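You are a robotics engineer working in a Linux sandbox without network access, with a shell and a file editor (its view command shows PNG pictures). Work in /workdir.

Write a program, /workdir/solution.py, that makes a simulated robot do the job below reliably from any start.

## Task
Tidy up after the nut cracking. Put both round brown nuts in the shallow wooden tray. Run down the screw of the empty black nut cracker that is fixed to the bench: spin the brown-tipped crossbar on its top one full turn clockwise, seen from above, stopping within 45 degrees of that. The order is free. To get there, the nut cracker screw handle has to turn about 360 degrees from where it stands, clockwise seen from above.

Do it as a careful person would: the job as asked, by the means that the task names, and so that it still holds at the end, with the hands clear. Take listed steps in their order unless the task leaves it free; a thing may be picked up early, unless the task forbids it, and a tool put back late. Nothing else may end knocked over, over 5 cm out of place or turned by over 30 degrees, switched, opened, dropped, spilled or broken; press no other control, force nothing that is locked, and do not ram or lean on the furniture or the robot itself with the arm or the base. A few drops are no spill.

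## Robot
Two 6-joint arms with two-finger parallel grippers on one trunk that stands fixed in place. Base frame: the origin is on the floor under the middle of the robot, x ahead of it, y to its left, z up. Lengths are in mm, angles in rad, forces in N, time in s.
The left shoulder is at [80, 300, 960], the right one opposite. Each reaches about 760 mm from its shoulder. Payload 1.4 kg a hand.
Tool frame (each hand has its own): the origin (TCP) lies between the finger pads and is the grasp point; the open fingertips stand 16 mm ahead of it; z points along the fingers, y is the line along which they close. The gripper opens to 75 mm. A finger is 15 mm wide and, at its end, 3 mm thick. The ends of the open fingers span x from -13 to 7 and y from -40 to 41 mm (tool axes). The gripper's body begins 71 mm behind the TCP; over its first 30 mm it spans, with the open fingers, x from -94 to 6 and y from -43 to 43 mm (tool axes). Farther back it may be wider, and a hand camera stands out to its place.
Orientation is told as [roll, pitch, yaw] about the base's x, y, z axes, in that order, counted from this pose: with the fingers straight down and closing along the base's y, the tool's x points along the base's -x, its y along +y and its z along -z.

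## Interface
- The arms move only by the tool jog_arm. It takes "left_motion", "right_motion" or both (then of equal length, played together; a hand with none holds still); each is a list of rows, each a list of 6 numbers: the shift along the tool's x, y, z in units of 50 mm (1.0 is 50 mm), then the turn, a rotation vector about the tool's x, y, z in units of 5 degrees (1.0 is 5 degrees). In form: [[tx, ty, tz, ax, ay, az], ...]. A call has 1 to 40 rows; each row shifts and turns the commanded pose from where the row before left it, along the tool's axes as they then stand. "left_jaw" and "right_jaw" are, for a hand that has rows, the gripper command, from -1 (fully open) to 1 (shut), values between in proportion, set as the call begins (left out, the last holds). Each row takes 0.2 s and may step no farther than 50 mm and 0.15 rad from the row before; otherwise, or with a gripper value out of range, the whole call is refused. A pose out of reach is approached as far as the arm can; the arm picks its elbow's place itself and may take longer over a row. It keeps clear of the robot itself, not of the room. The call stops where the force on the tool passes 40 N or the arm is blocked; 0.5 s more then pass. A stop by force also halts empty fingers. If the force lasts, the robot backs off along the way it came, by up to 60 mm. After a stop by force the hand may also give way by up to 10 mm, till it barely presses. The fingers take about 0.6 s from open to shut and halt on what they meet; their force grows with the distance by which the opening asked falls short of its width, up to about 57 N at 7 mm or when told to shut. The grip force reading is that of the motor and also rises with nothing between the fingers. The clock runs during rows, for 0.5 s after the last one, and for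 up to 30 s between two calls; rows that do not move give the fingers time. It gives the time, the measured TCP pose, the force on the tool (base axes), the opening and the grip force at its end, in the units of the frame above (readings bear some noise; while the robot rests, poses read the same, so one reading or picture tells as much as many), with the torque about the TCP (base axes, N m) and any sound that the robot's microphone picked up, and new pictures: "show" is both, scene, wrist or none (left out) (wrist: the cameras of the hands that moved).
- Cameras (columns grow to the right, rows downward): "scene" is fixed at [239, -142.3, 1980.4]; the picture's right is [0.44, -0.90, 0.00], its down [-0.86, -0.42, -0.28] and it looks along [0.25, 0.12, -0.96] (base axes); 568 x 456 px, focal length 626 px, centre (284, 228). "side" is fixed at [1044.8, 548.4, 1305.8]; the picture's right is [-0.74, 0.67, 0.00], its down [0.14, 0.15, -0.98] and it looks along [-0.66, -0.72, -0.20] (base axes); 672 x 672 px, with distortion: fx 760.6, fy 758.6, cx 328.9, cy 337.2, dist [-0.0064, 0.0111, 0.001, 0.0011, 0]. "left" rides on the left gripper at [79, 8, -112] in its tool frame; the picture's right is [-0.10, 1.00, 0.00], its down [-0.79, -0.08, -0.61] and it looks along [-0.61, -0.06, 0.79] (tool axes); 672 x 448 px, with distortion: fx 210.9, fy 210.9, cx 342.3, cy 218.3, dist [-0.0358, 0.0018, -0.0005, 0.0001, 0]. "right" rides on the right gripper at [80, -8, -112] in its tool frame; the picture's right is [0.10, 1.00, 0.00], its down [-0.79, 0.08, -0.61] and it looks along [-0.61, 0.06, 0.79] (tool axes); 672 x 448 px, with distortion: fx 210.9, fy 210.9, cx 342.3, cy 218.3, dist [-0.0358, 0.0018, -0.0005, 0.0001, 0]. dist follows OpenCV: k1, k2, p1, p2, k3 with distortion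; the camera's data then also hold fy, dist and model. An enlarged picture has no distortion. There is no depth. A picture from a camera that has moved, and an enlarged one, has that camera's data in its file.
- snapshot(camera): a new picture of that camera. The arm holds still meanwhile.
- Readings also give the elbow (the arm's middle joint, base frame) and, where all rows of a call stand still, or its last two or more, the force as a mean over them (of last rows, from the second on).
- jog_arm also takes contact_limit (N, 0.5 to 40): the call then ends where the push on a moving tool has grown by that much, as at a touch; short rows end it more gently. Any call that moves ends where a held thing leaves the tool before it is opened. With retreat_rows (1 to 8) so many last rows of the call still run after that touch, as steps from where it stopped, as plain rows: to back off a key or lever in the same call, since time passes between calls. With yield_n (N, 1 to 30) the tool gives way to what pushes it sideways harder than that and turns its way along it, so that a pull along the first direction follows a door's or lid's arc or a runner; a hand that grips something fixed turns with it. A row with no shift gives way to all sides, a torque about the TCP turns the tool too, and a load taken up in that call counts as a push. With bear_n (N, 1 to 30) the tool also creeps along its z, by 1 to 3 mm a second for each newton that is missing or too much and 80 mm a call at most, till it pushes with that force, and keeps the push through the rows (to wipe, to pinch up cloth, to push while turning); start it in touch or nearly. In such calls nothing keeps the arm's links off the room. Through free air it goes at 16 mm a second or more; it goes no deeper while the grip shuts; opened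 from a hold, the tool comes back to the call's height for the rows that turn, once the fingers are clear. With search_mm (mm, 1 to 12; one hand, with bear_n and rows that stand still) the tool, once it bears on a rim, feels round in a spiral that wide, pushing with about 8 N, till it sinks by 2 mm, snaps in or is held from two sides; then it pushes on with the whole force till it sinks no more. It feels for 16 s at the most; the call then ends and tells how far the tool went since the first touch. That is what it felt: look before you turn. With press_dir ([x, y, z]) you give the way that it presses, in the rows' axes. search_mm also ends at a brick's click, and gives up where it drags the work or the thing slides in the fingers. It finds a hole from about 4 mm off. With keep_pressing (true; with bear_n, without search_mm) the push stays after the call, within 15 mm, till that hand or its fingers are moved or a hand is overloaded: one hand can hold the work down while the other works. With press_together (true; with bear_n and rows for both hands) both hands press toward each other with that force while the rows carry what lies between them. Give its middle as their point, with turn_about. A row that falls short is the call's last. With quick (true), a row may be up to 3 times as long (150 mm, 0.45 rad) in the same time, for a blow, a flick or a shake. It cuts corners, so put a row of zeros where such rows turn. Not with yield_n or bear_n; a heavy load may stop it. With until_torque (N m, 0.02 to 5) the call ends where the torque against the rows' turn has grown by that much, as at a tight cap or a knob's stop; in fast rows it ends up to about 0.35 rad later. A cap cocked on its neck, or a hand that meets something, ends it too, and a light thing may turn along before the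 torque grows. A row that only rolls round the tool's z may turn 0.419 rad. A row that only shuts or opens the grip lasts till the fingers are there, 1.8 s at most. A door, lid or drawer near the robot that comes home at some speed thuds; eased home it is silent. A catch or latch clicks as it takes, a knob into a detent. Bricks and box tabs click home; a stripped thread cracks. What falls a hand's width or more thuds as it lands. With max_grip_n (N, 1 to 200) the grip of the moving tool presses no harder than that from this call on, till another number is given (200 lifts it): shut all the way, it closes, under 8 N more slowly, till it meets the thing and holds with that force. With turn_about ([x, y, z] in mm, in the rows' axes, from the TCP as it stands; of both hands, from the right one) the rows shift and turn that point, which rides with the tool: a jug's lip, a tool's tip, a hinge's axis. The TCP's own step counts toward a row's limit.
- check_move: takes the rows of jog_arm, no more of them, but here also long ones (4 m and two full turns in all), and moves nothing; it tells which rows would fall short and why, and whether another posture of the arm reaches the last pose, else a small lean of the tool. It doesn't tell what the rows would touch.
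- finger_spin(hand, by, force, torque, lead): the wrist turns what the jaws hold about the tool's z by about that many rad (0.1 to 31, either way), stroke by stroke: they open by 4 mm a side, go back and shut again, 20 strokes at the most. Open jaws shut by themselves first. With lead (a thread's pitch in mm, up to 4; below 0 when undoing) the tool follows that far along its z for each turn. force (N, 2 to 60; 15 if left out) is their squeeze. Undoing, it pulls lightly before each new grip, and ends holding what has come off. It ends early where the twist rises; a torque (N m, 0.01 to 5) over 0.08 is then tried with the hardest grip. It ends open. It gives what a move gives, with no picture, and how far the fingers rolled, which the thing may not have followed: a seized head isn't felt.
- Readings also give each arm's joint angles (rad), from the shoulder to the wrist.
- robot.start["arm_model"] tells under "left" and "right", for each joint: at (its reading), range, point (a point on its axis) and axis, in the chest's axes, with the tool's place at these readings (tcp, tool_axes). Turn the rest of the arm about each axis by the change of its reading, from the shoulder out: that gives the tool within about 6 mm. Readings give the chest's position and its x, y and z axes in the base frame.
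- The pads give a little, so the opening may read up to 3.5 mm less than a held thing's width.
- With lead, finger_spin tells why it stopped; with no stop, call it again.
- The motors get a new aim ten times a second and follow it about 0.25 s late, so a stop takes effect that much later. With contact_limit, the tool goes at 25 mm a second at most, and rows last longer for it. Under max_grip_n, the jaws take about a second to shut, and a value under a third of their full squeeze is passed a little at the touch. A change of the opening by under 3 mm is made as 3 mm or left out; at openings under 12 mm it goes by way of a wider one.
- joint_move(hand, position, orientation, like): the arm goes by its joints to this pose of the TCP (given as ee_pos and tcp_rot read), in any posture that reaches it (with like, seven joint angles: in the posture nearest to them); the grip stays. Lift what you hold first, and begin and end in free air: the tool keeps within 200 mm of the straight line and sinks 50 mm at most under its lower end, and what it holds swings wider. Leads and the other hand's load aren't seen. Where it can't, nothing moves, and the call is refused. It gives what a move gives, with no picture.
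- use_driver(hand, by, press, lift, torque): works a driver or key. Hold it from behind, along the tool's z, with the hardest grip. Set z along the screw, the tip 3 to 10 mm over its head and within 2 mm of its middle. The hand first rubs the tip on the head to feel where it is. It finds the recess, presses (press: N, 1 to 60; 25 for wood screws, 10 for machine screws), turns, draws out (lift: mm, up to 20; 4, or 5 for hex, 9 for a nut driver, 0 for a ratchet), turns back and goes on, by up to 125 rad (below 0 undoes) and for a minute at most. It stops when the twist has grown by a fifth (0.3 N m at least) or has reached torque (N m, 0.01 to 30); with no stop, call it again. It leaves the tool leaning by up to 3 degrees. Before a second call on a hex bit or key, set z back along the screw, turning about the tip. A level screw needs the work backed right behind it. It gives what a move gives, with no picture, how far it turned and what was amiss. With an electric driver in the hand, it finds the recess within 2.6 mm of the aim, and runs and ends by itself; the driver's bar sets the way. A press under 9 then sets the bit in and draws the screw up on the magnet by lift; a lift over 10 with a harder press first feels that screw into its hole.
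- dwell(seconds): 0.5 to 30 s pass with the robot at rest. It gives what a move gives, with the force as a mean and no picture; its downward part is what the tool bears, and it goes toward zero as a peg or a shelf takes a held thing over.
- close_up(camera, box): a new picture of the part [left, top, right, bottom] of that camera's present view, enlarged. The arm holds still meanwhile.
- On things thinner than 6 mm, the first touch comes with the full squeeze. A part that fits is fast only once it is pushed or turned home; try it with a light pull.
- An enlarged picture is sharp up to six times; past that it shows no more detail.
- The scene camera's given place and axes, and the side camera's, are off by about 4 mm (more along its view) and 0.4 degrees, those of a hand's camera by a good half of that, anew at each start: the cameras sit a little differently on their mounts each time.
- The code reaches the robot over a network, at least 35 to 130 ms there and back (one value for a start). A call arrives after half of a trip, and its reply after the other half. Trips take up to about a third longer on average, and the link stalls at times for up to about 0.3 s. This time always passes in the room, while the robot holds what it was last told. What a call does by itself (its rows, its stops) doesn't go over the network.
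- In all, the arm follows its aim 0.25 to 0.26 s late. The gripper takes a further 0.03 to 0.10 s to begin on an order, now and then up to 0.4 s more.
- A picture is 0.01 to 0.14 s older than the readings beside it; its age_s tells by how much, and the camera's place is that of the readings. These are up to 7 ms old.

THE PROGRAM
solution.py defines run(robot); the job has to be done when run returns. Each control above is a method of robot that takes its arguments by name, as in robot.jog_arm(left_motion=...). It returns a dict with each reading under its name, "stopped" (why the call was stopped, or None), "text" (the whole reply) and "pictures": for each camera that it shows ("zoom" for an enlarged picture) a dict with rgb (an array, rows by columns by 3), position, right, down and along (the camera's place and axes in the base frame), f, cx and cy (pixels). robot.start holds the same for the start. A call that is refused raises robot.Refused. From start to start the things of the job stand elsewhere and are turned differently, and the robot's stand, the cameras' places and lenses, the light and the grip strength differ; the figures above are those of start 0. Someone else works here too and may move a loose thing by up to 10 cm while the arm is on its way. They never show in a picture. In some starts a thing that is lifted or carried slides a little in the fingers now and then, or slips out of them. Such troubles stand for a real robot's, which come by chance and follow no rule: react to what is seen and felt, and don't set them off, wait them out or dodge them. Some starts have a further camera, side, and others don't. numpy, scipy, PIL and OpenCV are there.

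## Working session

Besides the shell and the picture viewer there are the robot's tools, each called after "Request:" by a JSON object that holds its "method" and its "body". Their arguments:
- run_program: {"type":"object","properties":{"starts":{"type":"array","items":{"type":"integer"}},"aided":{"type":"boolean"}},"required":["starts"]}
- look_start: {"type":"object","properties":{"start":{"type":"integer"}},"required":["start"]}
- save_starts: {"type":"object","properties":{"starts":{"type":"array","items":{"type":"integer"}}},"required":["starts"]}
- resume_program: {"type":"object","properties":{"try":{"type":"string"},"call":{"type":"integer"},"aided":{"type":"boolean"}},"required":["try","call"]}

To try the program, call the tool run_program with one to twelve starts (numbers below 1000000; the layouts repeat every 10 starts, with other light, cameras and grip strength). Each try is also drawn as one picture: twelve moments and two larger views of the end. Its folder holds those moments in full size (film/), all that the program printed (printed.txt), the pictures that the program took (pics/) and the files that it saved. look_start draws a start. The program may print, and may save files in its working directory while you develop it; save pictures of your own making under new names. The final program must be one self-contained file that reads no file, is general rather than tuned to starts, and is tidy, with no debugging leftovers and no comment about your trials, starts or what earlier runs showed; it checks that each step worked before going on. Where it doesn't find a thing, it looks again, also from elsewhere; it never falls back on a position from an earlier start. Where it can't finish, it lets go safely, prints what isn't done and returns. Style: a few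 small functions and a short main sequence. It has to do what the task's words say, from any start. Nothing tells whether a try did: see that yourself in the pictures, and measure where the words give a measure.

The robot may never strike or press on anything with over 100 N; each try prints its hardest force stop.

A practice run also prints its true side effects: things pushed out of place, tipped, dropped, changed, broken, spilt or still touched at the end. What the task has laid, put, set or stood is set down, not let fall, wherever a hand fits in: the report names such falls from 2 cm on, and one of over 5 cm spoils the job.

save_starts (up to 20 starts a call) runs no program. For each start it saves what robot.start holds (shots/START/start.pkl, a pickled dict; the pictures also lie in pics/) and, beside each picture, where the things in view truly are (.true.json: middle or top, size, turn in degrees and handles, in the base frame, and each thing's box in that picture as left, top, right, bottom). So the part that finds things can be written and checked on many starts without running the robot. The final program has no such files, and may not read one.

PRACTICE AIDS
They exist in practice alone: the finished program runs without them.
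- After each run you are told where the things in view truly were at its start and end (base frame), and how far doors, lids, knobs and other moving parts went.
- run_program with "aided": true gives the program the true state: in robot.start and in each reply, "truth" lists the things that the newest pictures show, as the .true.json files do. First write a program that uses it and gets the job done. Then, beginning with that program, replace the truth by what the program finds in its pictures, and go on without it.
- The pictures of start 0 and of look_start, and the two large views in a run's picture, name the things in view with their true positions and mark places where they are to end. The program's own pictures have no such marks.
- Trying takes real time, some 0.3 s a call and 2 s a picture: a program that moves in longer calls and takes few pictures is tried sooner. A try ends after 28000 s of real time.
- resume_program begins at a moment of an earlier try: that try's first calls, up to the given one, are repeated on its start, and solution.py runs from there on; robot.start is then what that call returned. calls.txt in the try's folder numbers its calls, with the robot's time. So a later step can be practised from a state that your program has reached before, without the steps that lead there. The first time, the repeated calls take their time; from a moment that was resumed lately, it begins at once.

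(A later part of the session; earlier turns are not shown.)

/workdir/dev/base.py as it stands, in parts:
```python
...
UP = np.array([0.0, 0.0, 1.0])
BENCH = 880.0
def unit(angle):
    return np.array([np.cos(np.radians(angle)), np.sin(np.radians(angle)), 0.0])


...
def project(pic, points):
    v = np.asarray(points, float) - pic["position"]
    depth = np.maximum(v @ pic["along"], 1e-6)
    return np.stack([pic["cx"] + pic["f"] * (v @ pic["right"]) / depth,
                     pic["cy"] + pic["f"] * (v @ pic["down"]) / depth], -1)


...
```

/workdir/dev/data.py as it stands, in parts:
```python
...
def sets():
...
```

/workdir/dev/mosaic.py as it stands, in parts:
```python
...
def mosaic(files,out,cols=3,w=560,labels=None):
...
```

View /workdir/pics/m0.png

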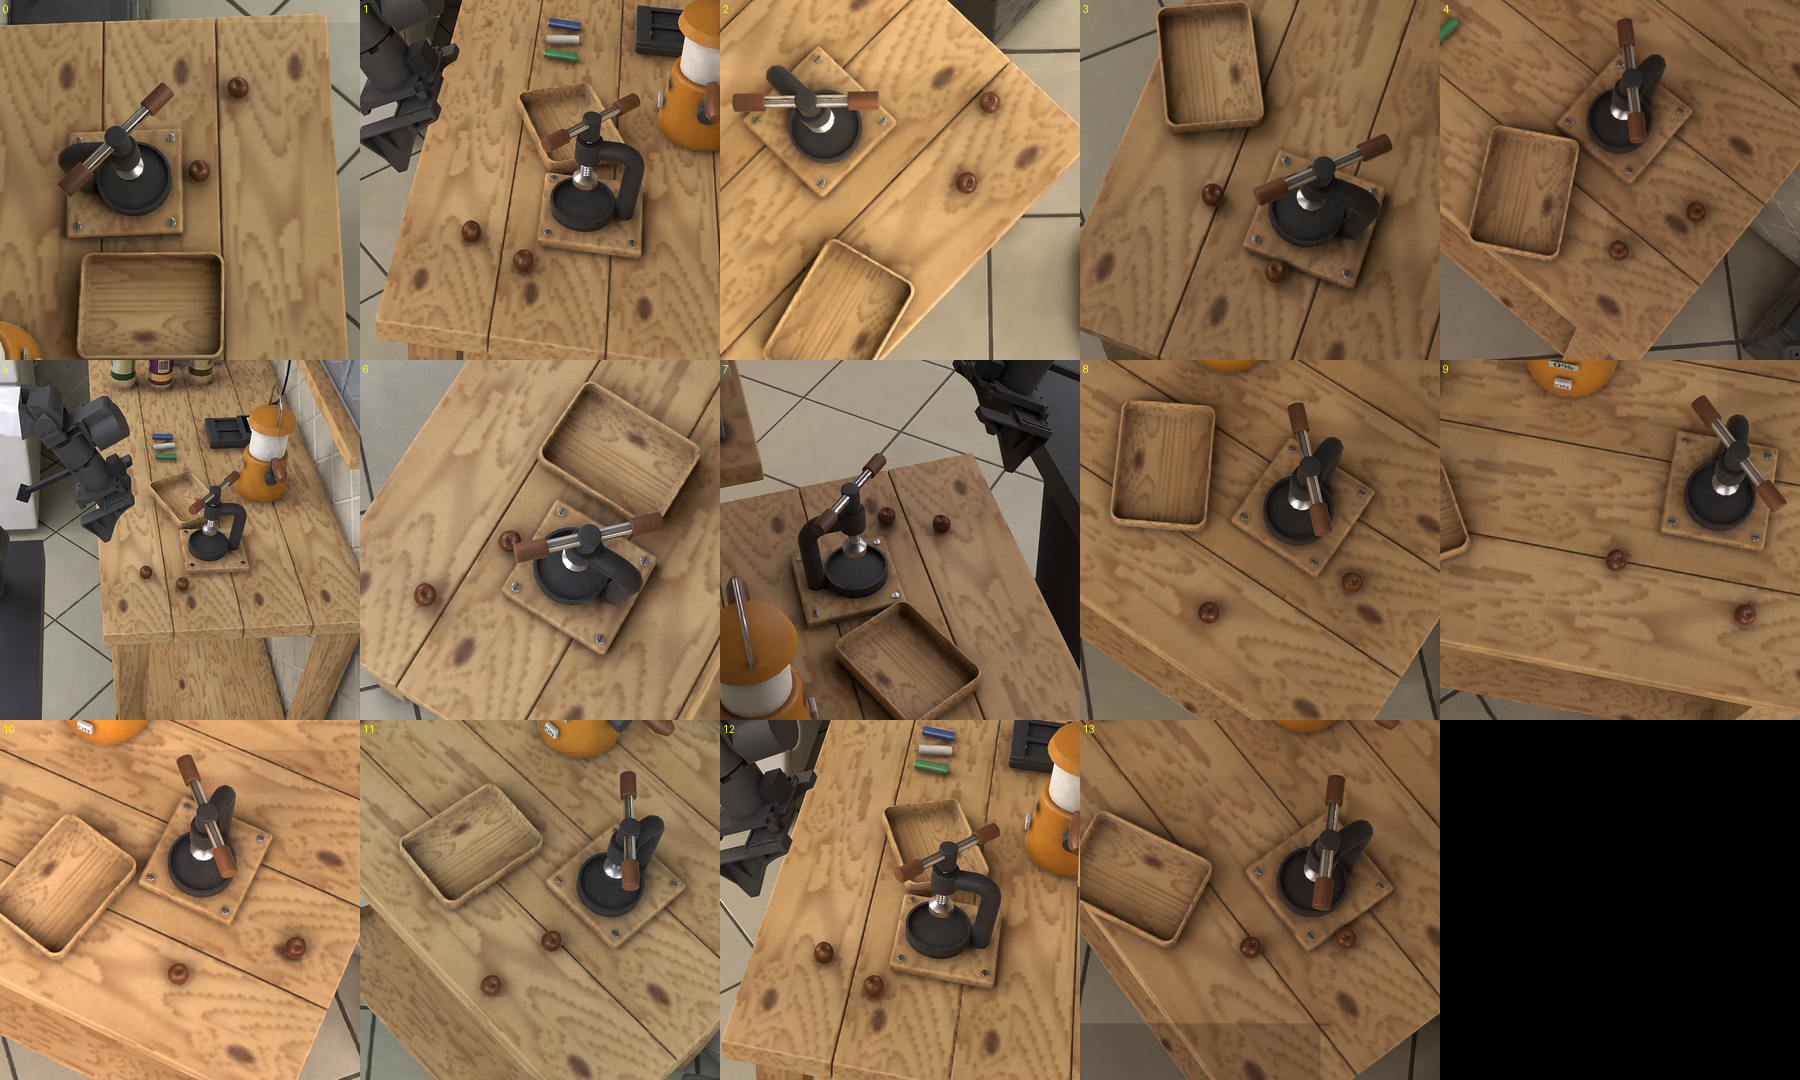

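View /workdir/pics/m1.png

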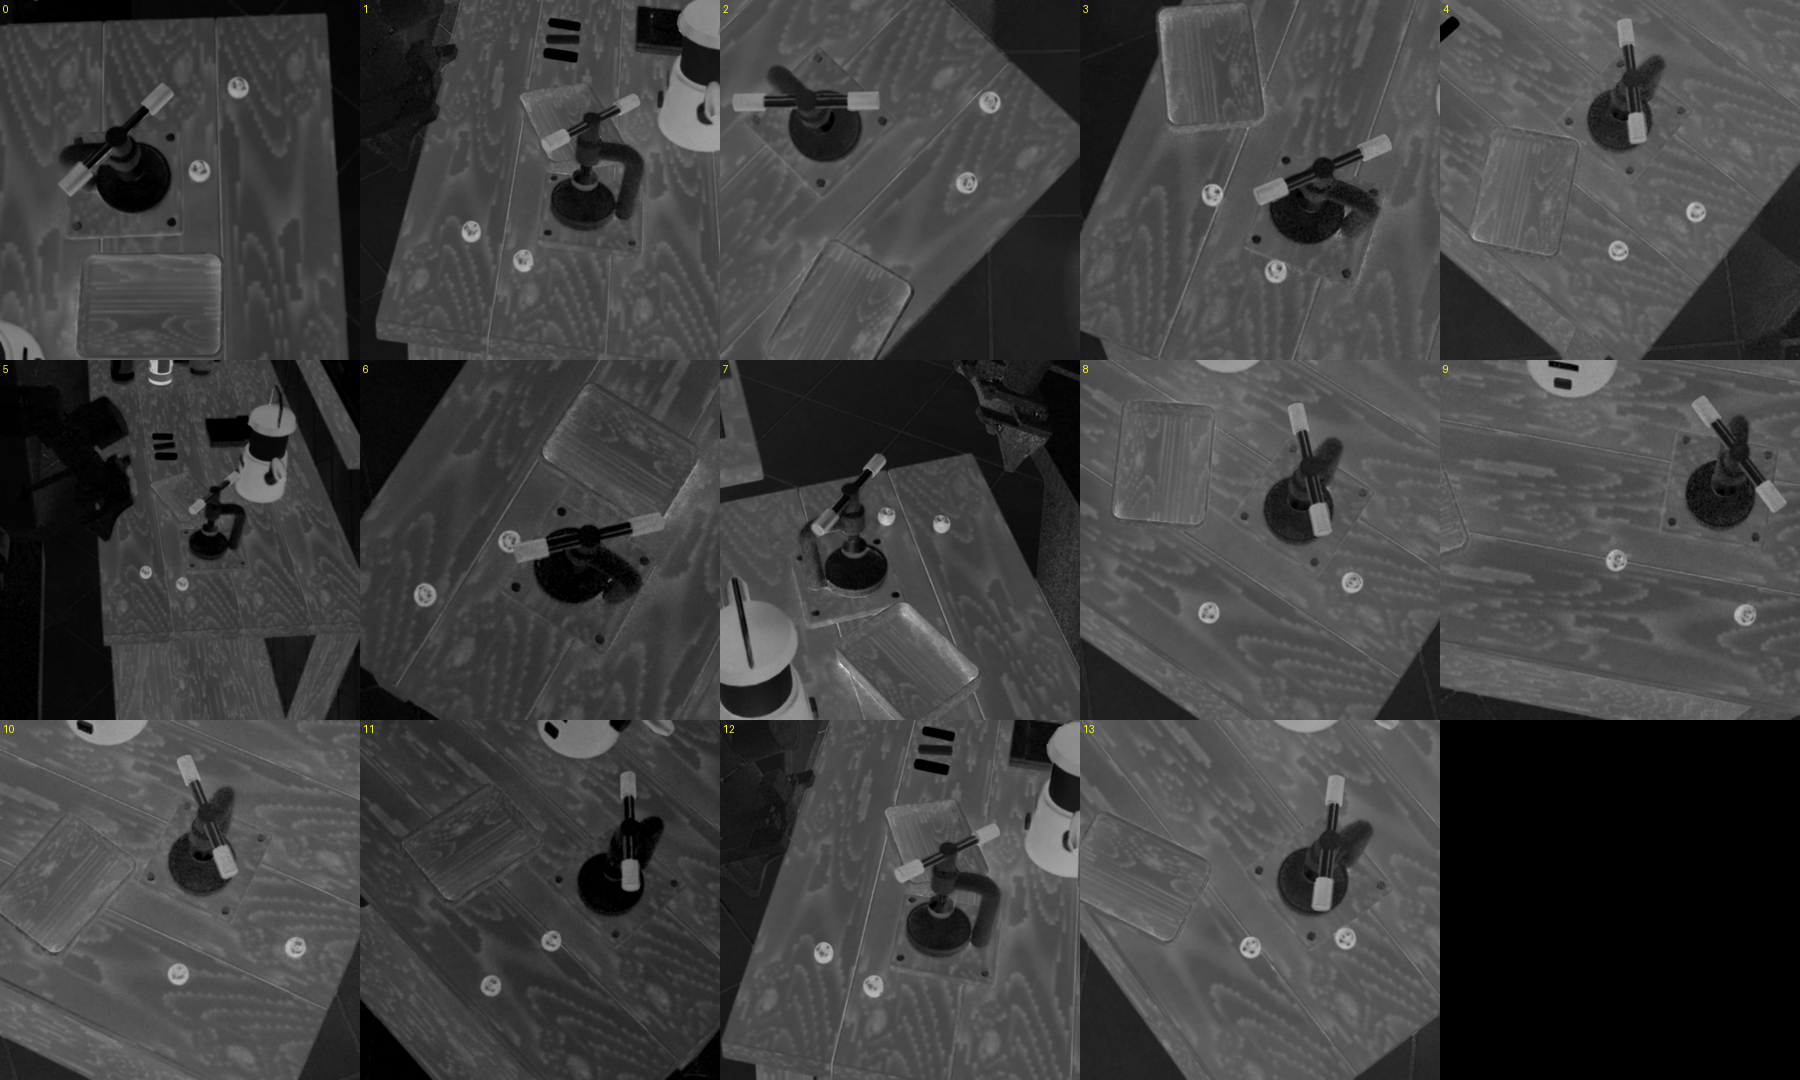

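```bash
cd /workdir/dev; cat > vis.py <<'E'
from base import *

NUT_R = 12.5
NUT_Z = BENCH + 11.5
BAR_Z = BENCH + 154
RIM_Z = BENCH + 25


def with_shades(pic):
    """Adds the two maps that the finders use: redness and brightness, both as logarithms."""
    log = np.log(cv2.GaussianBlur(pic["rgb"].astype(np.float32), (0, 0), 0.8) + 2)
    return dict(pic, red=log[..., 0] - log[..., 1], light=log[..., 1])


def flat_view(pic, shade, middle, across, down, half):
    """The picture laid on a plane: pixel (half + i, half + j) shows middle + i * across + j * down."""
    lens = np.array([[pic["f"], 0, pic["cx"] - 0.5], [0, pic["f"], pic["cy"] - 0.5], [0, 0, 1]])
    axes = np.array([pic["right"], pic["down"], pic["along"]])
    corner = middle - half * (across + down) - pic["position"]
    return cv2.warpPerspective(pic[shade], lens @ axes @ np.column_stack([across, down, corner]),
                               (2 * half + 1,) * 2, flags=cv2.INTER_LINEAR | cv2.WARP_INVERSE_MAP)


def patch(view, x, y, width, height):
    """For each pixel, the mean over a box that lies (x, y) away from it."""
    return np.roll(cv2.blur(view, (width, height)), (-y, -x), (0, 1))


def best_fit(pic, shade, match, middle, span, yaws):
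    """The score, place and yaw of the best match on the level plane through middle."""
    half, best = span + 95, (-np.inf, None, None)
    for yaw in yaws:
        score = match(flat_view(pic, shade, middle, unit(yaw), unit(yaw + 90), half))[95:-95, 95:-95]
        _, top, _, (i, j) = cv2.minMaxLoc(score)
        if top > best[0]:
            best = top, middle + (i - span) * unit(yaw) + (j - span) * unit(yaw + 90), float(yaw)
    return best


def bar_match(red):
    """Two brown tips that stand out from what is round them, with grey metal between them."""
    metal = patch(red, 0, 0, 69, 7)
    terms = []
    for s in (-1, 1):
        tip = patch(red, 54 * s, 0, 29, 15)
        a, b, c = patch(red, 54 * s, -16, 29, 7), patch(red, 54 * s, 16, 29, 7), patch(red, 80 * s, 0, 7, 15)
        median = np.maximum(np.minimum(a, b), np.minimum(np.maximum(a, b), c))
        terms += [tip - median, (tip - metal) / 2]
    return 0.7 * np.min(terms, 0) + 0.3 * np.mean(terms, 0)


def tray_match(light):
    """A thin bright rim, darker on both sides, along the four sides of the tray."""
    sides = []
    for axis, away, size in ((1, 73, (3, 85)), (0, 53, (125, 3))):
        ridge = light - np.maximum(np.roll(light, 4, axis), np.roll(light, -4, axis))
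        line = cv2.blur(np.clip(ridge, -0.1, 0.2), size)
        sides += [np.roll(line, away, axis), np.roll(line, -away, axis)]
    return 0.5 * np.min(sides, 0) + 0.5 * np.mean(sides, 0)
E
cat > t_bar.py <<'E'
from vis import *; from data import *; import time
def second(pic,shade,match,mid,span,yaws,p,rad):
    half=span+95; best=(-9,None)
    I,J=np.meshgrid(np.arange(-span,span+1),np.arange(-span,span+1))
    for yaw in yaws:
        sc=match(flat_view(pic,shade,mid,unit(yaw),unit(yaw+90),half))[95:-95,95:-95].copy()
        d=p-mid; sc[np.hypot(I-d@unit(yaw),J-d@unit(yaw+90))<rad]=-9
        _,t,_,(i,j)=cv2.minMaxLoc(sc)
        if t>best[0]: best=(round(t,3),(mid+(i-span)*unit(yaw)+(j-span)*unit(yaw+90)).round())
    return best
if __name__=='__main__':
  for d in sets():
    p=with_shades(d['pano']); t=time.time()
    mid=np.array([550,0,BAR_Z])
    s,c,y=best_fit(p,'red',bar_match,mid,500,range(0,180,6)); t1=time.time()-t
    s2,c,y=best_fit(p,'red',bar_match,c,8,np.arange(y-5,y+6))
    print(d['s'],f'bar {s:.3f} {s2:.3f}',(c-d['hub']).round(1)[:2],y-d['yaw'],f'{t1:.1f}s',second(p,'red',bar_match,mid,500,range(0,180,6),c,25),end=' | ')
    mid=np.array([*c[:2],RIM_Z]); t=time.time()
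    s,c,y=best_fit(p,'light',tray_match,mid,400,range(0,180,2)); t1=time.time()-t
    print(f'tray {s:.3f}',(c-d['tray']['centre']).round(1)[:2],(y-d['tray']['yaw']+90)%180-90,f'{t1:.1f}s',second(p,'light',tray_match,mid,400,range(0,180,2),c,15))
E
python3 t_bar.py
```

```text
1 bar 0.159 0.159 [ 167. -415.] -1.0 1.7s (0.143, array([ 700.,   -7., 1034.])) | tray 0.020 [ 390. -246.] 2.0 1.7s (0.019, array([1073.,  -94.,  905.]))
3 bar 0.153 0.165 [ 1.5 -4.9] 45.0 1.7s (0.139, array([ 627.,  479., 1034.])) | tray 0.019 [-3.6 -9.3] 0.0 2.1s (0.016, array([826., 739., 905.]))
12 bar 0.158 0.158 [ 0. -1.] 45.0 1.7s (0.116, array([ 792., -142., 1034.])) | tray 0.157 [-6.5 -0.8] 1.0 1.7s (0.024, array([554.,  27., 905.]))
17 bar 0.163 0.163 [-1. 10.] 45.0 2.0s (0.113, array([1023.,   68., 1034.])) | tray 0.034 [-7.3 11.2] 0.0 2.1s (0.019, array([1149.,  -82.,  905.]))
20 bar 0.165 0.166 [-4.  4.] 44.0 2.0s (0.125, array([ 825.,  -88., 1034.])) | tray 0.158 [-8.4  4.5] 0.0 1.6s (0.024, array([574.,  -1., 905.]))
33 bar 0.133 0.134 [ 9.6 16.1] 47.0 1.7s (0.111, array([ 403.,  475., 1034.])) | tray 0.010 [447.9  -1.6] 50.0 1.6s (0.009, array([942., 405., 905.]))
41 bar 0.142 0.149 [139.2 312.7] 80.0 1.4s (0.111, array([ 692.,    7., 1034.])) | tray 0.100 [-11.9   4.4] 0.0 1.8s (0.025, array([652., 161., 905.]))
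43 bar 0.147 0.153 [-258.3 -732.7] 64.0 1.6s (0.145, array([ 175., -436., 1034.])) | tray 0.019 [  162.7 -1177.7] -24.0 1.5s (0.018, array([ 638., -656.,  905.]))
44 bar 0.165 0.166 [11.  3.] 44.0 1.4s (0.119, array([ 775.,  -88., 1034.])) | tray 0.123 [6.5 2.7] 1.0 2.3s (0.02, array([696.,  -8., 905.]))
46 bar 0.161 0.172 [1.  1.7] 46.0 1.7s (0.112, array([ 794.,   83., 1034.])) | tray 0.145 [-1.5  0.5] -1.0 1.8s (0.022, array([615., 268., 905.]))
48 bar 0.169 0.169 [-7. -1.] 45.0 1.3s (0.147, array([ 788.,  -54., 1034.])) | tray 0.124 [-12.6  -1.9] 0.0 1.8s (0.023, array([625.,  80., 905.]))
55 bar 0.178 0.178 [2. 9.] 45.0 1.5s (0.127, array([ 638.,  237., 1034.])) | tray 0.114 [-4.2  8.5] 0.0 1.7s (0.017, array([661., -10., 905.]))
63 bar 0.160 0.163 [ -1.8 -10. ] 47.0 1.4s (0.15, array([ 628.,  471., 1034.])) | tray 0.019 [ -7.  -16.6] 0.0 1.9s (0.018, array([801., 661., 905.]))
67 bar 0.174 0.174 [ 2. -3.] 44.0 1.7s (0.122, array([ 902.,  -25., 1034.])) | tray 0.103 [-4.6 -2.7] 0.0 1.7s (0.018, array([667., 152., 905.]))
```

```bash
cd /workdir/dev; python3 - <<'E'
from vis import *; from data import *; from mosaic import mosaic
ims=[];lab=[]
for d in sets():
    p=with_shades(d['pano']); t=d['tray']; mid=np.array([*t['centre'][:2],RIM_Z]); y=t['yaw']
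    v=flat_view(p,'rgb',mid,unit(y)/2,unit(y-90)/2,200)
    ims.append(np.clip(v*(150/np.median(v[...,0])),0,255).astype(np.uint8)); lab.append(d['s'])
mosaic(ims,'../pics/m0.png',5,380,lab)
E
```

```text
(no output)
```

View /workdir/pics/m0.png

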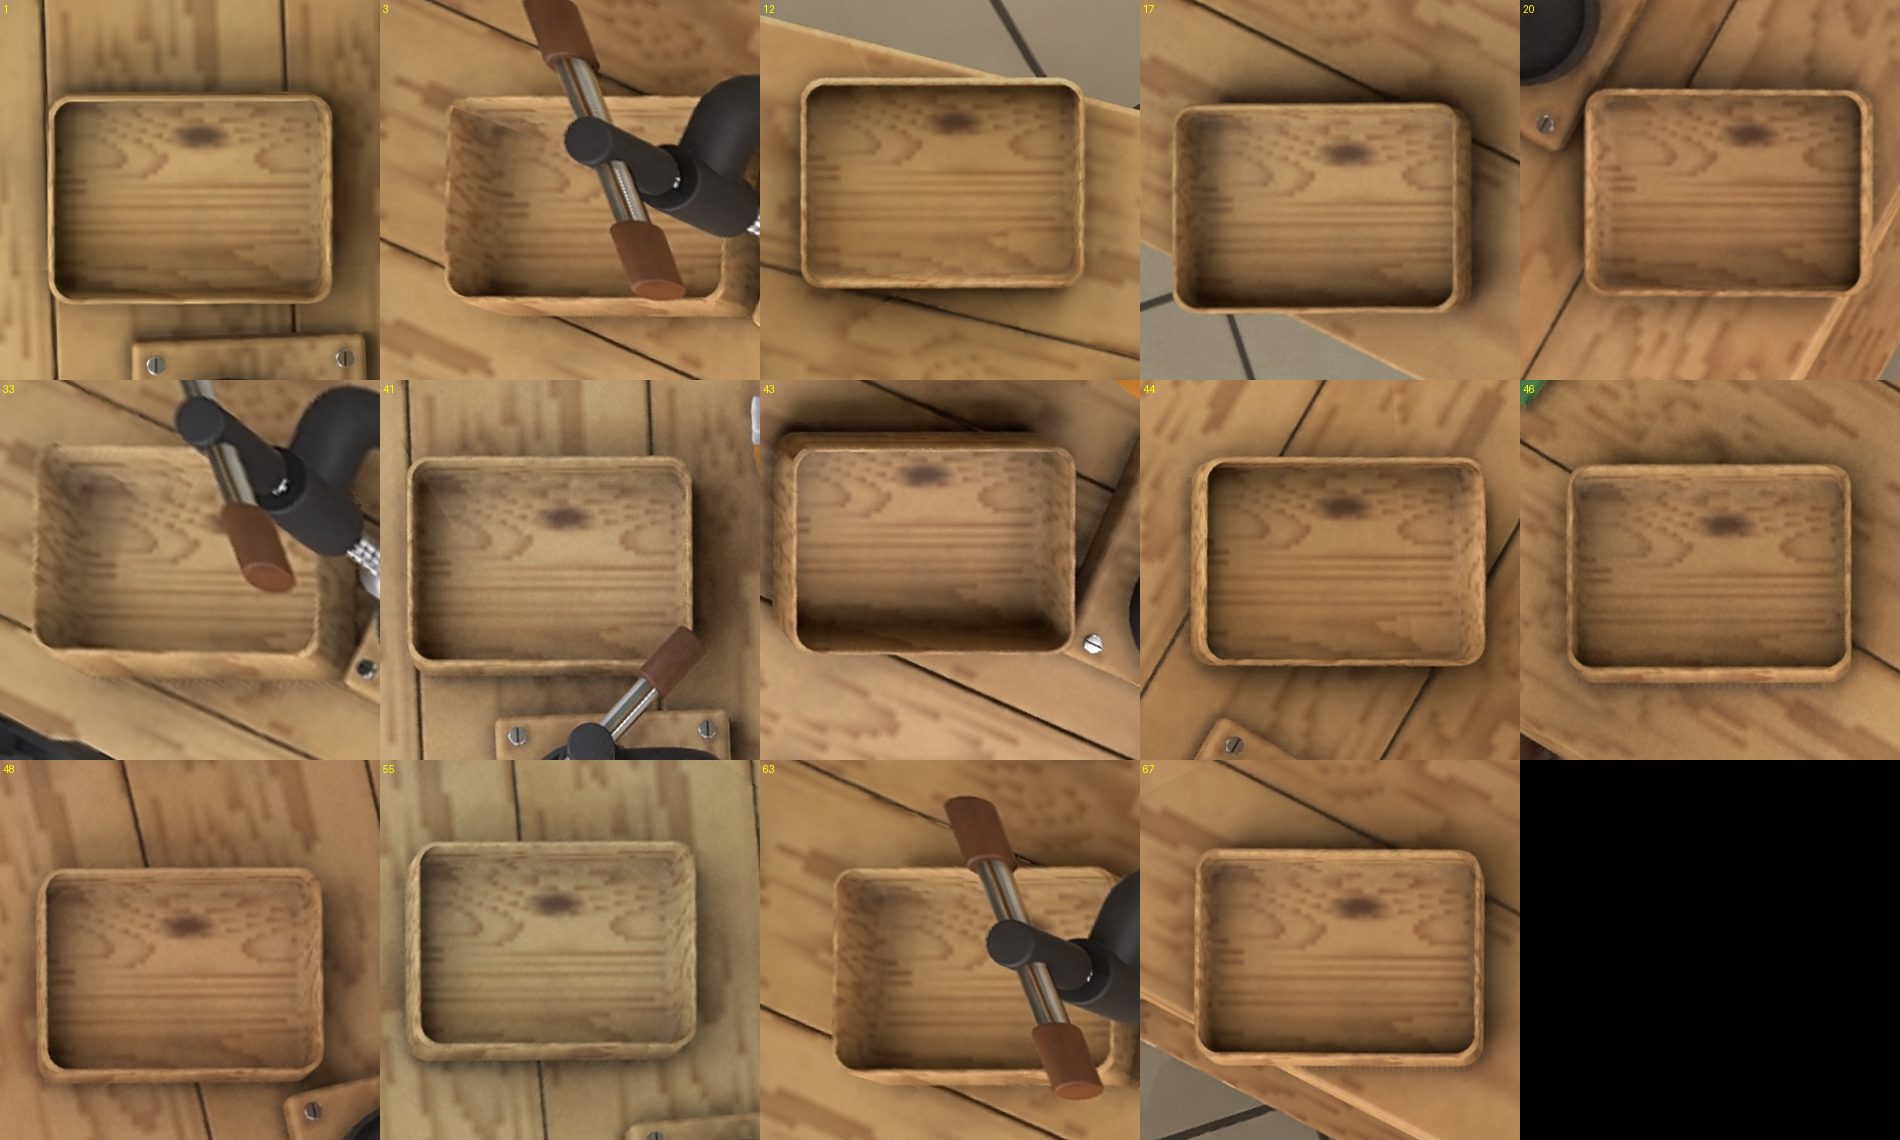

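```bash
cd /workdir/dev; cat > vis.py <<'E'
from base import *

NUT_R = 12.5
NUT_Z = BENCH + 11.5
BAR_Z = BENCH + 154
RIM_Z = BENCH + 25
CUP_Z = BENCH + 22


def with_shades(pic):
    """Adds the two maps that the finders use: redness and brightness, both as logarithms."""
    log = np.log(cv2.GaussianBlur(pic["rgb"].astype(np.float32), (0, 0), 0.8) + 2)
    return dict(pic, red=log[..., 0] - log[..., 1], light=log[..., 1])


def at_height(p, z):
    return np.array([p[0], p[1], z], float)


def flat_view(pic, shade, middle, across, down, half):
    """The picture laid on a plane: pixel (half + i, half + j) shows middle + i * across + j * down."""
    lens = np.array([[pic["f"], 0, pic["cx"] - 0.5], [0, pic["f"], pic["cy"] - 0.5], [0, 0, 1]])
    axes = np.array([pic["right"], pic["down"], pic["along"]])
    corner = middle - half * (across + down) - pic["position"]
    return cv2.warpPerspective(pic[shade], lens @ axes @ np.column_stack([across, down, corner]), (2 * half + 1,) * 2,
                               flags=cv2.INTER_LINEAR | cv2.WARP_INVERSE_MAP, borderMode=cv2.BORDER_REPLICATE)


def patch(view, x, y, width, height):
    """For each pixel, the mean over a box that lies (x, y) away from it."""
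    return np.roll(cv2.blur(view, (width, height)), (-y, -x), (0, 1))


def blobs(pic, shade, sign, middle, span, radius, count):
    """The places on the level plane through middle where a disc stands out most from the ring round it."""
    r = np.hypot(*np.mgrid[-radius - 12:radius + 13, -radius - 12:radius + 13])
    disc, ring = r < radius - 1, (r > radius + 3) & (r < radius + 12)
    view = flat_view(pic, shade, middle, unit(0), unit(90), span)
    score = cv2.filter2D(view, -1, sign * (disc / disc.sum() - ring / ring.sum()))
    for _ in range(count):
        _, top, _, (i, j) = cv2.minMaxLoc(score)
        cv2.circle(score, (i, j), int(1.5 * radius), -1, -1)
        yield top, middle + [i - span, j - span, 0]


def best_fit(pic, match, middle, span, yaws):
    """The score, place and yaw of the best match on the level plane through middle."""
    best = -np.inf, None, None
    for yaw in yaws:
        score = match(lambda shade: flat_view(pic, shade, middle, unit(yaw), unit(yaw + 90), span + 95))
        _, top, _, (i, j) = cv2.minMaxLoc(score[95:-95, 95:-95])
        if top > best[0]:
            best = top, middle + (i - span) * unit(yaw) + (j - span) * unit(yaw + 90), float(yaw)
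    return best


def bar_match(view):
    """Two brown tips that stand out from what is round them, with grey metal between them."""
    red, terms = view("red"), []
    for s in (-1, 1):
        tip = patch(red, 54 * s, 0, 29, 15)
        around = [patch(red, 54 * s, -16, 29, 7), patch(red, 54 * s, 16, 29, 7), patch(red, 80 * s, 0, 7, 15)]
        terms += [tip - np.median(around, 0), (tip - patch(red, 0, 0, 69, 7)) / 2]
    return 0.7 * np.min(terms, 0) + 0.3 * np.mean(terms, 0)


def tray_match(view):
    """Straight edges along all four sides of the rim, round a floor of wood."""
    light, sides = view("light"), []
    for axis, away, size in ((1, 73, (1, 85)), (0, 53, (125, 1))):
        slope = np.clip((np.roll(light, 1, axis) - np.roll(light, -1, axis)) / 0.12, -1, 1)
        line = cv2.dilate(np.abs(cv2.blur(slope, size)), np.ones((3, 3)))
        sides += [np.roll(line, away, axis), np.roll(line, -away, axis)]
    return (0.5 * np.min(sides, 0) + 0.5 * np.mean(sides, 0)) * np.minimum(1, patch(view("wood"), 0, 0, 141, 101) / 0.7)


def with_wood(pic, cracker):
    level = np.median(flat_view(pic, "red", at_height(cracker, BENCH), unit(0), unit(90), 140))
    return dict(pic, wood=(np.abs(pic["red"] - level - 0.03) < 0.11).astype(np.float32))


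def sample(pic, shade, points):
    uv = (project(pic, points) - 0.5).astype(np.float32).reshape(1, -1, 2)
    return cv2.remap(pic[shade], uv, None, cv2.INTER_LINEAR).reshape(np.shape(points)[:-1])


def frame_yaw(pic, hub):
    """The side of the screw on which the black frame stands."""
    frame = [(x, y, z) for y in (-8, 0, 8) for x, z in [(54, h) for h in range(16, 110, 6)] + [(r, 111) for r in range(20, 50, 6)]]
    screws = [(x, y, 13) for x in (-40, 62) for y in (-48, 48)] * 3
    yaws = np.arange(0, 360, 2)
    points = np.array(frame + screws) @ np.array([[unit(a), unit(a + 90), UP] for a in yaws]) + at_height(hub, BENCH)
    wood = sample(pic, "wood", points).mean(1)
    return float(yaws[np.argmin(wood + np.roll(wood, 1) + np.roll(wood, -1))]), wood
E
cat > t_bar.py <<'E'
from vis import *; from data import *; import time
def second(pic,match,mid,span,yaws,p,rad):
    best=(-9,None)
    I,J=np.meshgrid(np.arange(-span,span+1),np.arange(-span,span+1))
    for yaw in yaws:
        sc=match(lambda s:flat_view(pic,s,mid,unit(yaw),unit(yaw+90),span+95))[95:-95,95:-95].copy()
        d=p-mid; sc[np.hypot(I-d@unit(yaw),J-d@unit(yaw+90))<rad]=-9
        _,t,_,(i,j)=cv2.minMaxLoc(sc)
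        if t>best[0]: best=(round(t,3),(mid+(i-span)*unit(yaw)+(j-span)*unit(yaw+90)-p).round()[:2])
    return best
if __name__=='__main__':
  for d in sets():
    p=with_shades(d['pano']); t=time.time()
    res=[]
    for k,(top,c) in enumerate(blobs(p,'light',-1,np.array([550,0,CUP_Z]),650,41,25)):
        s,c2,y=best_fit(p,bar_match,at_height(c,BAR_Z),12,range(0,180,4)); res.append((s,k,top,c2,y,c))
    res.sort(key=lambda r:-r[0]); s,k,top,c,y,c0=res[0]
    print(d['s'],f'bar {s:.3f} rank {k} cup {top:.2f}',(c-c0).round()[:2],(c-d['hub']).round(1)[:2],y-d['yaw'],f'{time.time()-t:.1f}s next {res[1][0]:.3f} {res[1][2]:.2f}',end=' | ')
    p=with_wood(p,c); fy,w=frame_yaw(p,c); far=np.abs((np.arange(0,360,2)-fy+180)%360-180)>20
    print('frame',(fy-d['yaw']+180)%360-180,w.min().round(2),w[far].min().round(2),end=' | ')
    mid=np.array([*c[:2],RIM_Z]); t=time.time()
    s,c,y=best_fit(p,tray_match,mid,450,range(0,180,2)); t1=time.time()-t
    print(f'tray {s:.3f}',(c-d['tray']['centre']).round(1)[:2],(y-d['tray']['yaw']+90)%180-90,f'{t1:.1f}s',second(p,tray_match,mid,450,range(0,180,2),c,25))
E
python3 t_bar.py
```

```text
1 bar 0.147 rank 2 cup 0.66 [-4. -3.] [-0.6 -7.5] 44.0 3.9s next 0.065 0.49 | frame 0.0 0.28 0.43 | tray 1.000 [ 3.3 -2.9] 0.0 3.0s (0.539, array([ -3., -25.]))
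3 bar 0.163 rank 2 cup 0.63 [1. 5.] [ 0.8 -4.1] 44.0 4.0s next 0.034 0.31 | frame 0.0 0.0 0.21 | tray 0.621 [ -0.7 -11.4] -2.0 2.7s (0.547, array([  13., -293.]))
12 bar 0.158 rank 2 cup 0.56 [ 2. -1.] [ 0. -1.] 45.0 4.0s next 0.046 0.34 | frame -7.0 0.14 0.37 | tray 1.000 [-2.4 -1.7] -1.0 2.9s (0.419, array([-179., -191.]))
17 bar 0.058 rank 21 cup 0.31 [-10.   7.] [209.1  37.1] 109.0 4.0s next 0.047 0.55 | frame 75.0 0.11 0.18 | tray 1.000 [-4.4  8.9] 0.0 2.9s (0.669, array([  1., -25.]))
20 bar 0.165 rank 5 cup 0.51 [4. 0.] [-4.  3.] 45.0 4.1s next 0.049 0.39 | frame -1.0 0.07 0.42 | tray 0.999 [-4.6  2.4] 0.0 3.0s (0.483, array([-120., -101.]))
33 bar 0.131 rank 1 cup 0.55 [ 5. 10.] [10.1 17.2] 48.0 3.9s next 0.053 0.47 | frame -8.0 0.09 0.21 | tray 0.661 [6.8 9.1] -2.0 2.7s (0.482, array([  7., 187.]))
41 bar 0.111 rank 7 cup 0.44 [-1. -1.] [-6.7  6.3] 48.0 4.0s next 0.034 0.36 | frame 0.0 0.01 0.37 | tray 0.942 [-9.9  7. ] 0.0 2.8s (0.504, array([   1., -270.]))
43 bar 0.116 rank 0 cup 1.07 [ 5. 12.] [-258.8 -839. ] 124.0 4.0s next 0.079 0.68 | frame -178.0 0.24 0.39 | tray 0.522 [-337.6 -656.9] -64.0 2.7s (0.433, array([-165., -117.]))
44 bar 0.165 rank 3 cup 0.51 [ 4. -1.] [11.  2.] 45.0 4.2s next 0.053 0.34 | frame -1.0 0.05 0.37 | tray 1.000 [9.9 1.3] -1.0 2.8s (0.433, array([-104., -298.]))
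46 bar 0.167 rank 0 cup 0.69 [ 4. -1.] [1.5 1.2] 44.0 3.9s next 0.095 0.40 | frame -2.0 0.14 0.41 | tray 1.000 [ 1.7 -0.7] -1.0 3.0s (0.531, array([313.,  38.]))
48 bar 0.169 rank 1 cup 0.55 [ 5. -1.] [-7. -1.] 45.0 3.8s next 0.040 0.39 | frame -1.0 0.12 0.42 | tray 1.000 [-8.5 -2.9] 0.0 2.8s (0.481, array([388., -34.]))
55 bar 0.178 rank 2 cup 0.58 [ 5. -1.] [2. 9.] 45.0 3.7s next 0.051 0.40 | frame -1.0 0.04 0.33 | tray 1.000 [0.  8.2] 0.0 2.7s (0.512, array([-161., -241.]))
63 bar 0.161 rank 2 cup 0.64 [1. 7.] [-2.  -8.9] 48.0 3.6s next 0.042 0.54 | frame 2.0 0.05 0.21 | tray 0.609 [ -4.8 -15.6] -2.0 2.6s (0.528, array([  15., -296.]))
67 bar 0.174 rank 6 cup 0.52 [6. 1.] [ 2. -3.] 45.0 3.7s next 0.050 0.34 | frame -3.0 0.08 0.4 | tray 0.993 [ 0.1 -4.3] 0.0 2.7s (0.458, array([254.,  63.]))
```

```bash
cd /workdir; ls; ls dev; cat dev/base.py; cat solution.py
```

```text
dev
pics
runs
shots
solution.py
start0
tools_truth.py
__pycache__
base.py
data.py
kin.py
mosaic.py
t_bar.py
util.py
vis.py
import cv2
import numpy as np
from scipy.spatial.transform import Rotation

DOWN = np.diag([-1.0, 1.0, -1.0])
UP = np.array([0.0, 0.0, 1.0])
BENCH = 880.0


def unit(angle):
    return np.array([np.cos(np.radians(angle)), np.sin(np.radians(angle)), 0.0])


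def bearing(v):
    return np.degrees(np.arctan2(v[1], v[0]))


def attitude(heading, tilt):
    return Rotation.from_euler("yz", [-tilt, heading], degrees=True).as_matrix() @ DOWN


def project(pic, points):
    v = np.asarray(points, float) - pic["position"]
    depth = np.maximum(v @ pic["along"], 1e-6)
    return np.stack([pic["cx"] + pic["f"] * (v @ pic["right"]) / depth,
                     pic["cy"] + pic["f"] * (v @ pic["down"]) / depth], -1)


def panorama(robot, camera, n=3):
    whole = robot.start["pictures"][camera]
    h, w = whole["rgb"].shape[:2]
    pic = dict(whole, f=n * whole["f"], cx=n * whole["cx"], cy=n * whole["cy"])
    rgb = np.zeros((n * h, n * w, 3), np.uint8)
    for i in range(n):
        for j in range(n):
            box = [max(0, j * w // n - 3), max(0, i * h // n - 3), min(w, (j + 1) * w // n + 3), min(h, (i + 1) * h // n + 3)]
            tile = robot.close_up(camera=camera, box=box)["pictures"]["zoom"]
            k = pic["f"] / tile["f"]
            shift = [pic["cx"] - 0.5 - k * (tile["cx"] - 0.5), pic["cy"] - 0.5 - k * (tile["cy"] - 0.5)]
            cv2.warpAffine(tile["rgb"], np.array([[k, 0, shift[0]], [0, k, shift[1]]]), (n * w, n * h), rgb,
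                           borderMode=cv2.BORDER_TRANSPARENT)
    return dict(pic, rgb=rgb)


class Hand:
    def __init__(self, robot, side):
        self.robot, self.side, self.reply = robot, side, robot.start
        model = robot.start["arm_model"][side]
        self.base = np.add(model["point"][0], robot.start["chest position"])

    @property
    def position(self):
        return np.array(self.reply[self.side + "_ee_pos"])

    @property
    def rotation(self):
        return Rotation.from_euler("xyz", self.reply[self.side + "_tcp_rot"]).as_matrix() @ DOWN

    def jog(self, rows, **options):
        self.reply = self.robot.jog_arm(**{self.side + "_motion": rows}, **options)
        return self.reply["stopped"]

    def go(self, poses, step=25.0, **options):
        p, R = self.position, self.rotation
        rows = []
        for q, S in poses:
            turn = Rotation.from_matrix(R.T @ S).as_rotvec()
            n = int(max(np.linalg.norm(q - p) / step, np.linalg.norm(turn) / 0.08)) + 1
            for i in range(n):
                now = R @ Rotation.from_rotvec(turn * i / n).as_matrix()
                rows.append([*(now.T @ (q - p) / n / 50), *(np.degrees(turn) / n / 5)])
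            p, R = q, S
        for i in range(0, len(rows), 40):
            if self.jog(np.array(rows[i:i + 40]).tolist(), **options):
                return False
        return True

    def park(self):
        p = self.position
        rise = [(np.array([p[0], p[1], 990.0]), self.rotation)] if p[2] < 980 else []
        self.go(rise + [(np.array([self.base[0] + 230, self.base[1], 1020]), attitude(0, 30))])
import sys, pickle
sys.path.insert(0,'/workdir/dev')
from base import *
def zoom_at(robot,hand,p,half):
    r=robot.snapshot(camera=hand.side); pic=r['pictures'][hand.side]
    u,v=project(pic,p); h=half*pic['f']/((p-pic['position'])@pic['along'])
    z=robot.close_up(camera=hand.side,box=[int(max(0,u-1.5*h)),int(max(0,v-h)),int(min(672,u+1.5*h)),int(min(448,v+h))])
    return dict(full=pic,zoom=z['pictures']['zoom'],p=hand.position,R=hand.rotation,target=p,side=hand.side)
def run(robot):
    hands=[Hand(robot,s) for s in('left','right')]
    for h in hands: h.park()
    T=robot.start['truth']
    T=T['things'] if isinstance(T,dict) else T
    out=dict(truth=T,pano=panorama(robot,'scene'),views=[],start={k:v for k,v in robot.start.items() if k!='pictures'})
    nuts=[np.array(t['centre']) for t in T if t['name']=='macadamia nut']
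    hub=[np.array(t['centre']) for t in T if 'screw handle' in t['name']][0]
    for n in nuts:
        h=min(hands,key=lambda h:np.linalg.norm((n-h.base)[:2])); a=bearing(n-h.base); d=np.linalg.norm((n-h.base)[:2])
        R=attitude(a,40 if d<600 else 47)
        for back in (130,70):
            for k in range(2): h.go([(n-R[:,2]*back,R)])
            out['views'].append(dict(zoom_at(robot,h,n,55),kind='nut'))
        h.go([(n-R[:,2]*130,R)]); h.park()
    h=min(hands,key=lambda h:np.linalg.norm((hub-h.base)[:2])); a=bearing(hub-h.base); d=np.linalg.norm((hub-h.base)[:2])
    R=attitude(a,55 if d<600 else 72)
    for k in range(2): h.go([(hub-unit(a)*120+UP*25,R)])
    out['views'].append(dict(zoom_at(robot,h,hub-UP*30,130),kind='hub'))
    h.park()
    pickle.dump(out,open('data.pkl','wb'))
```

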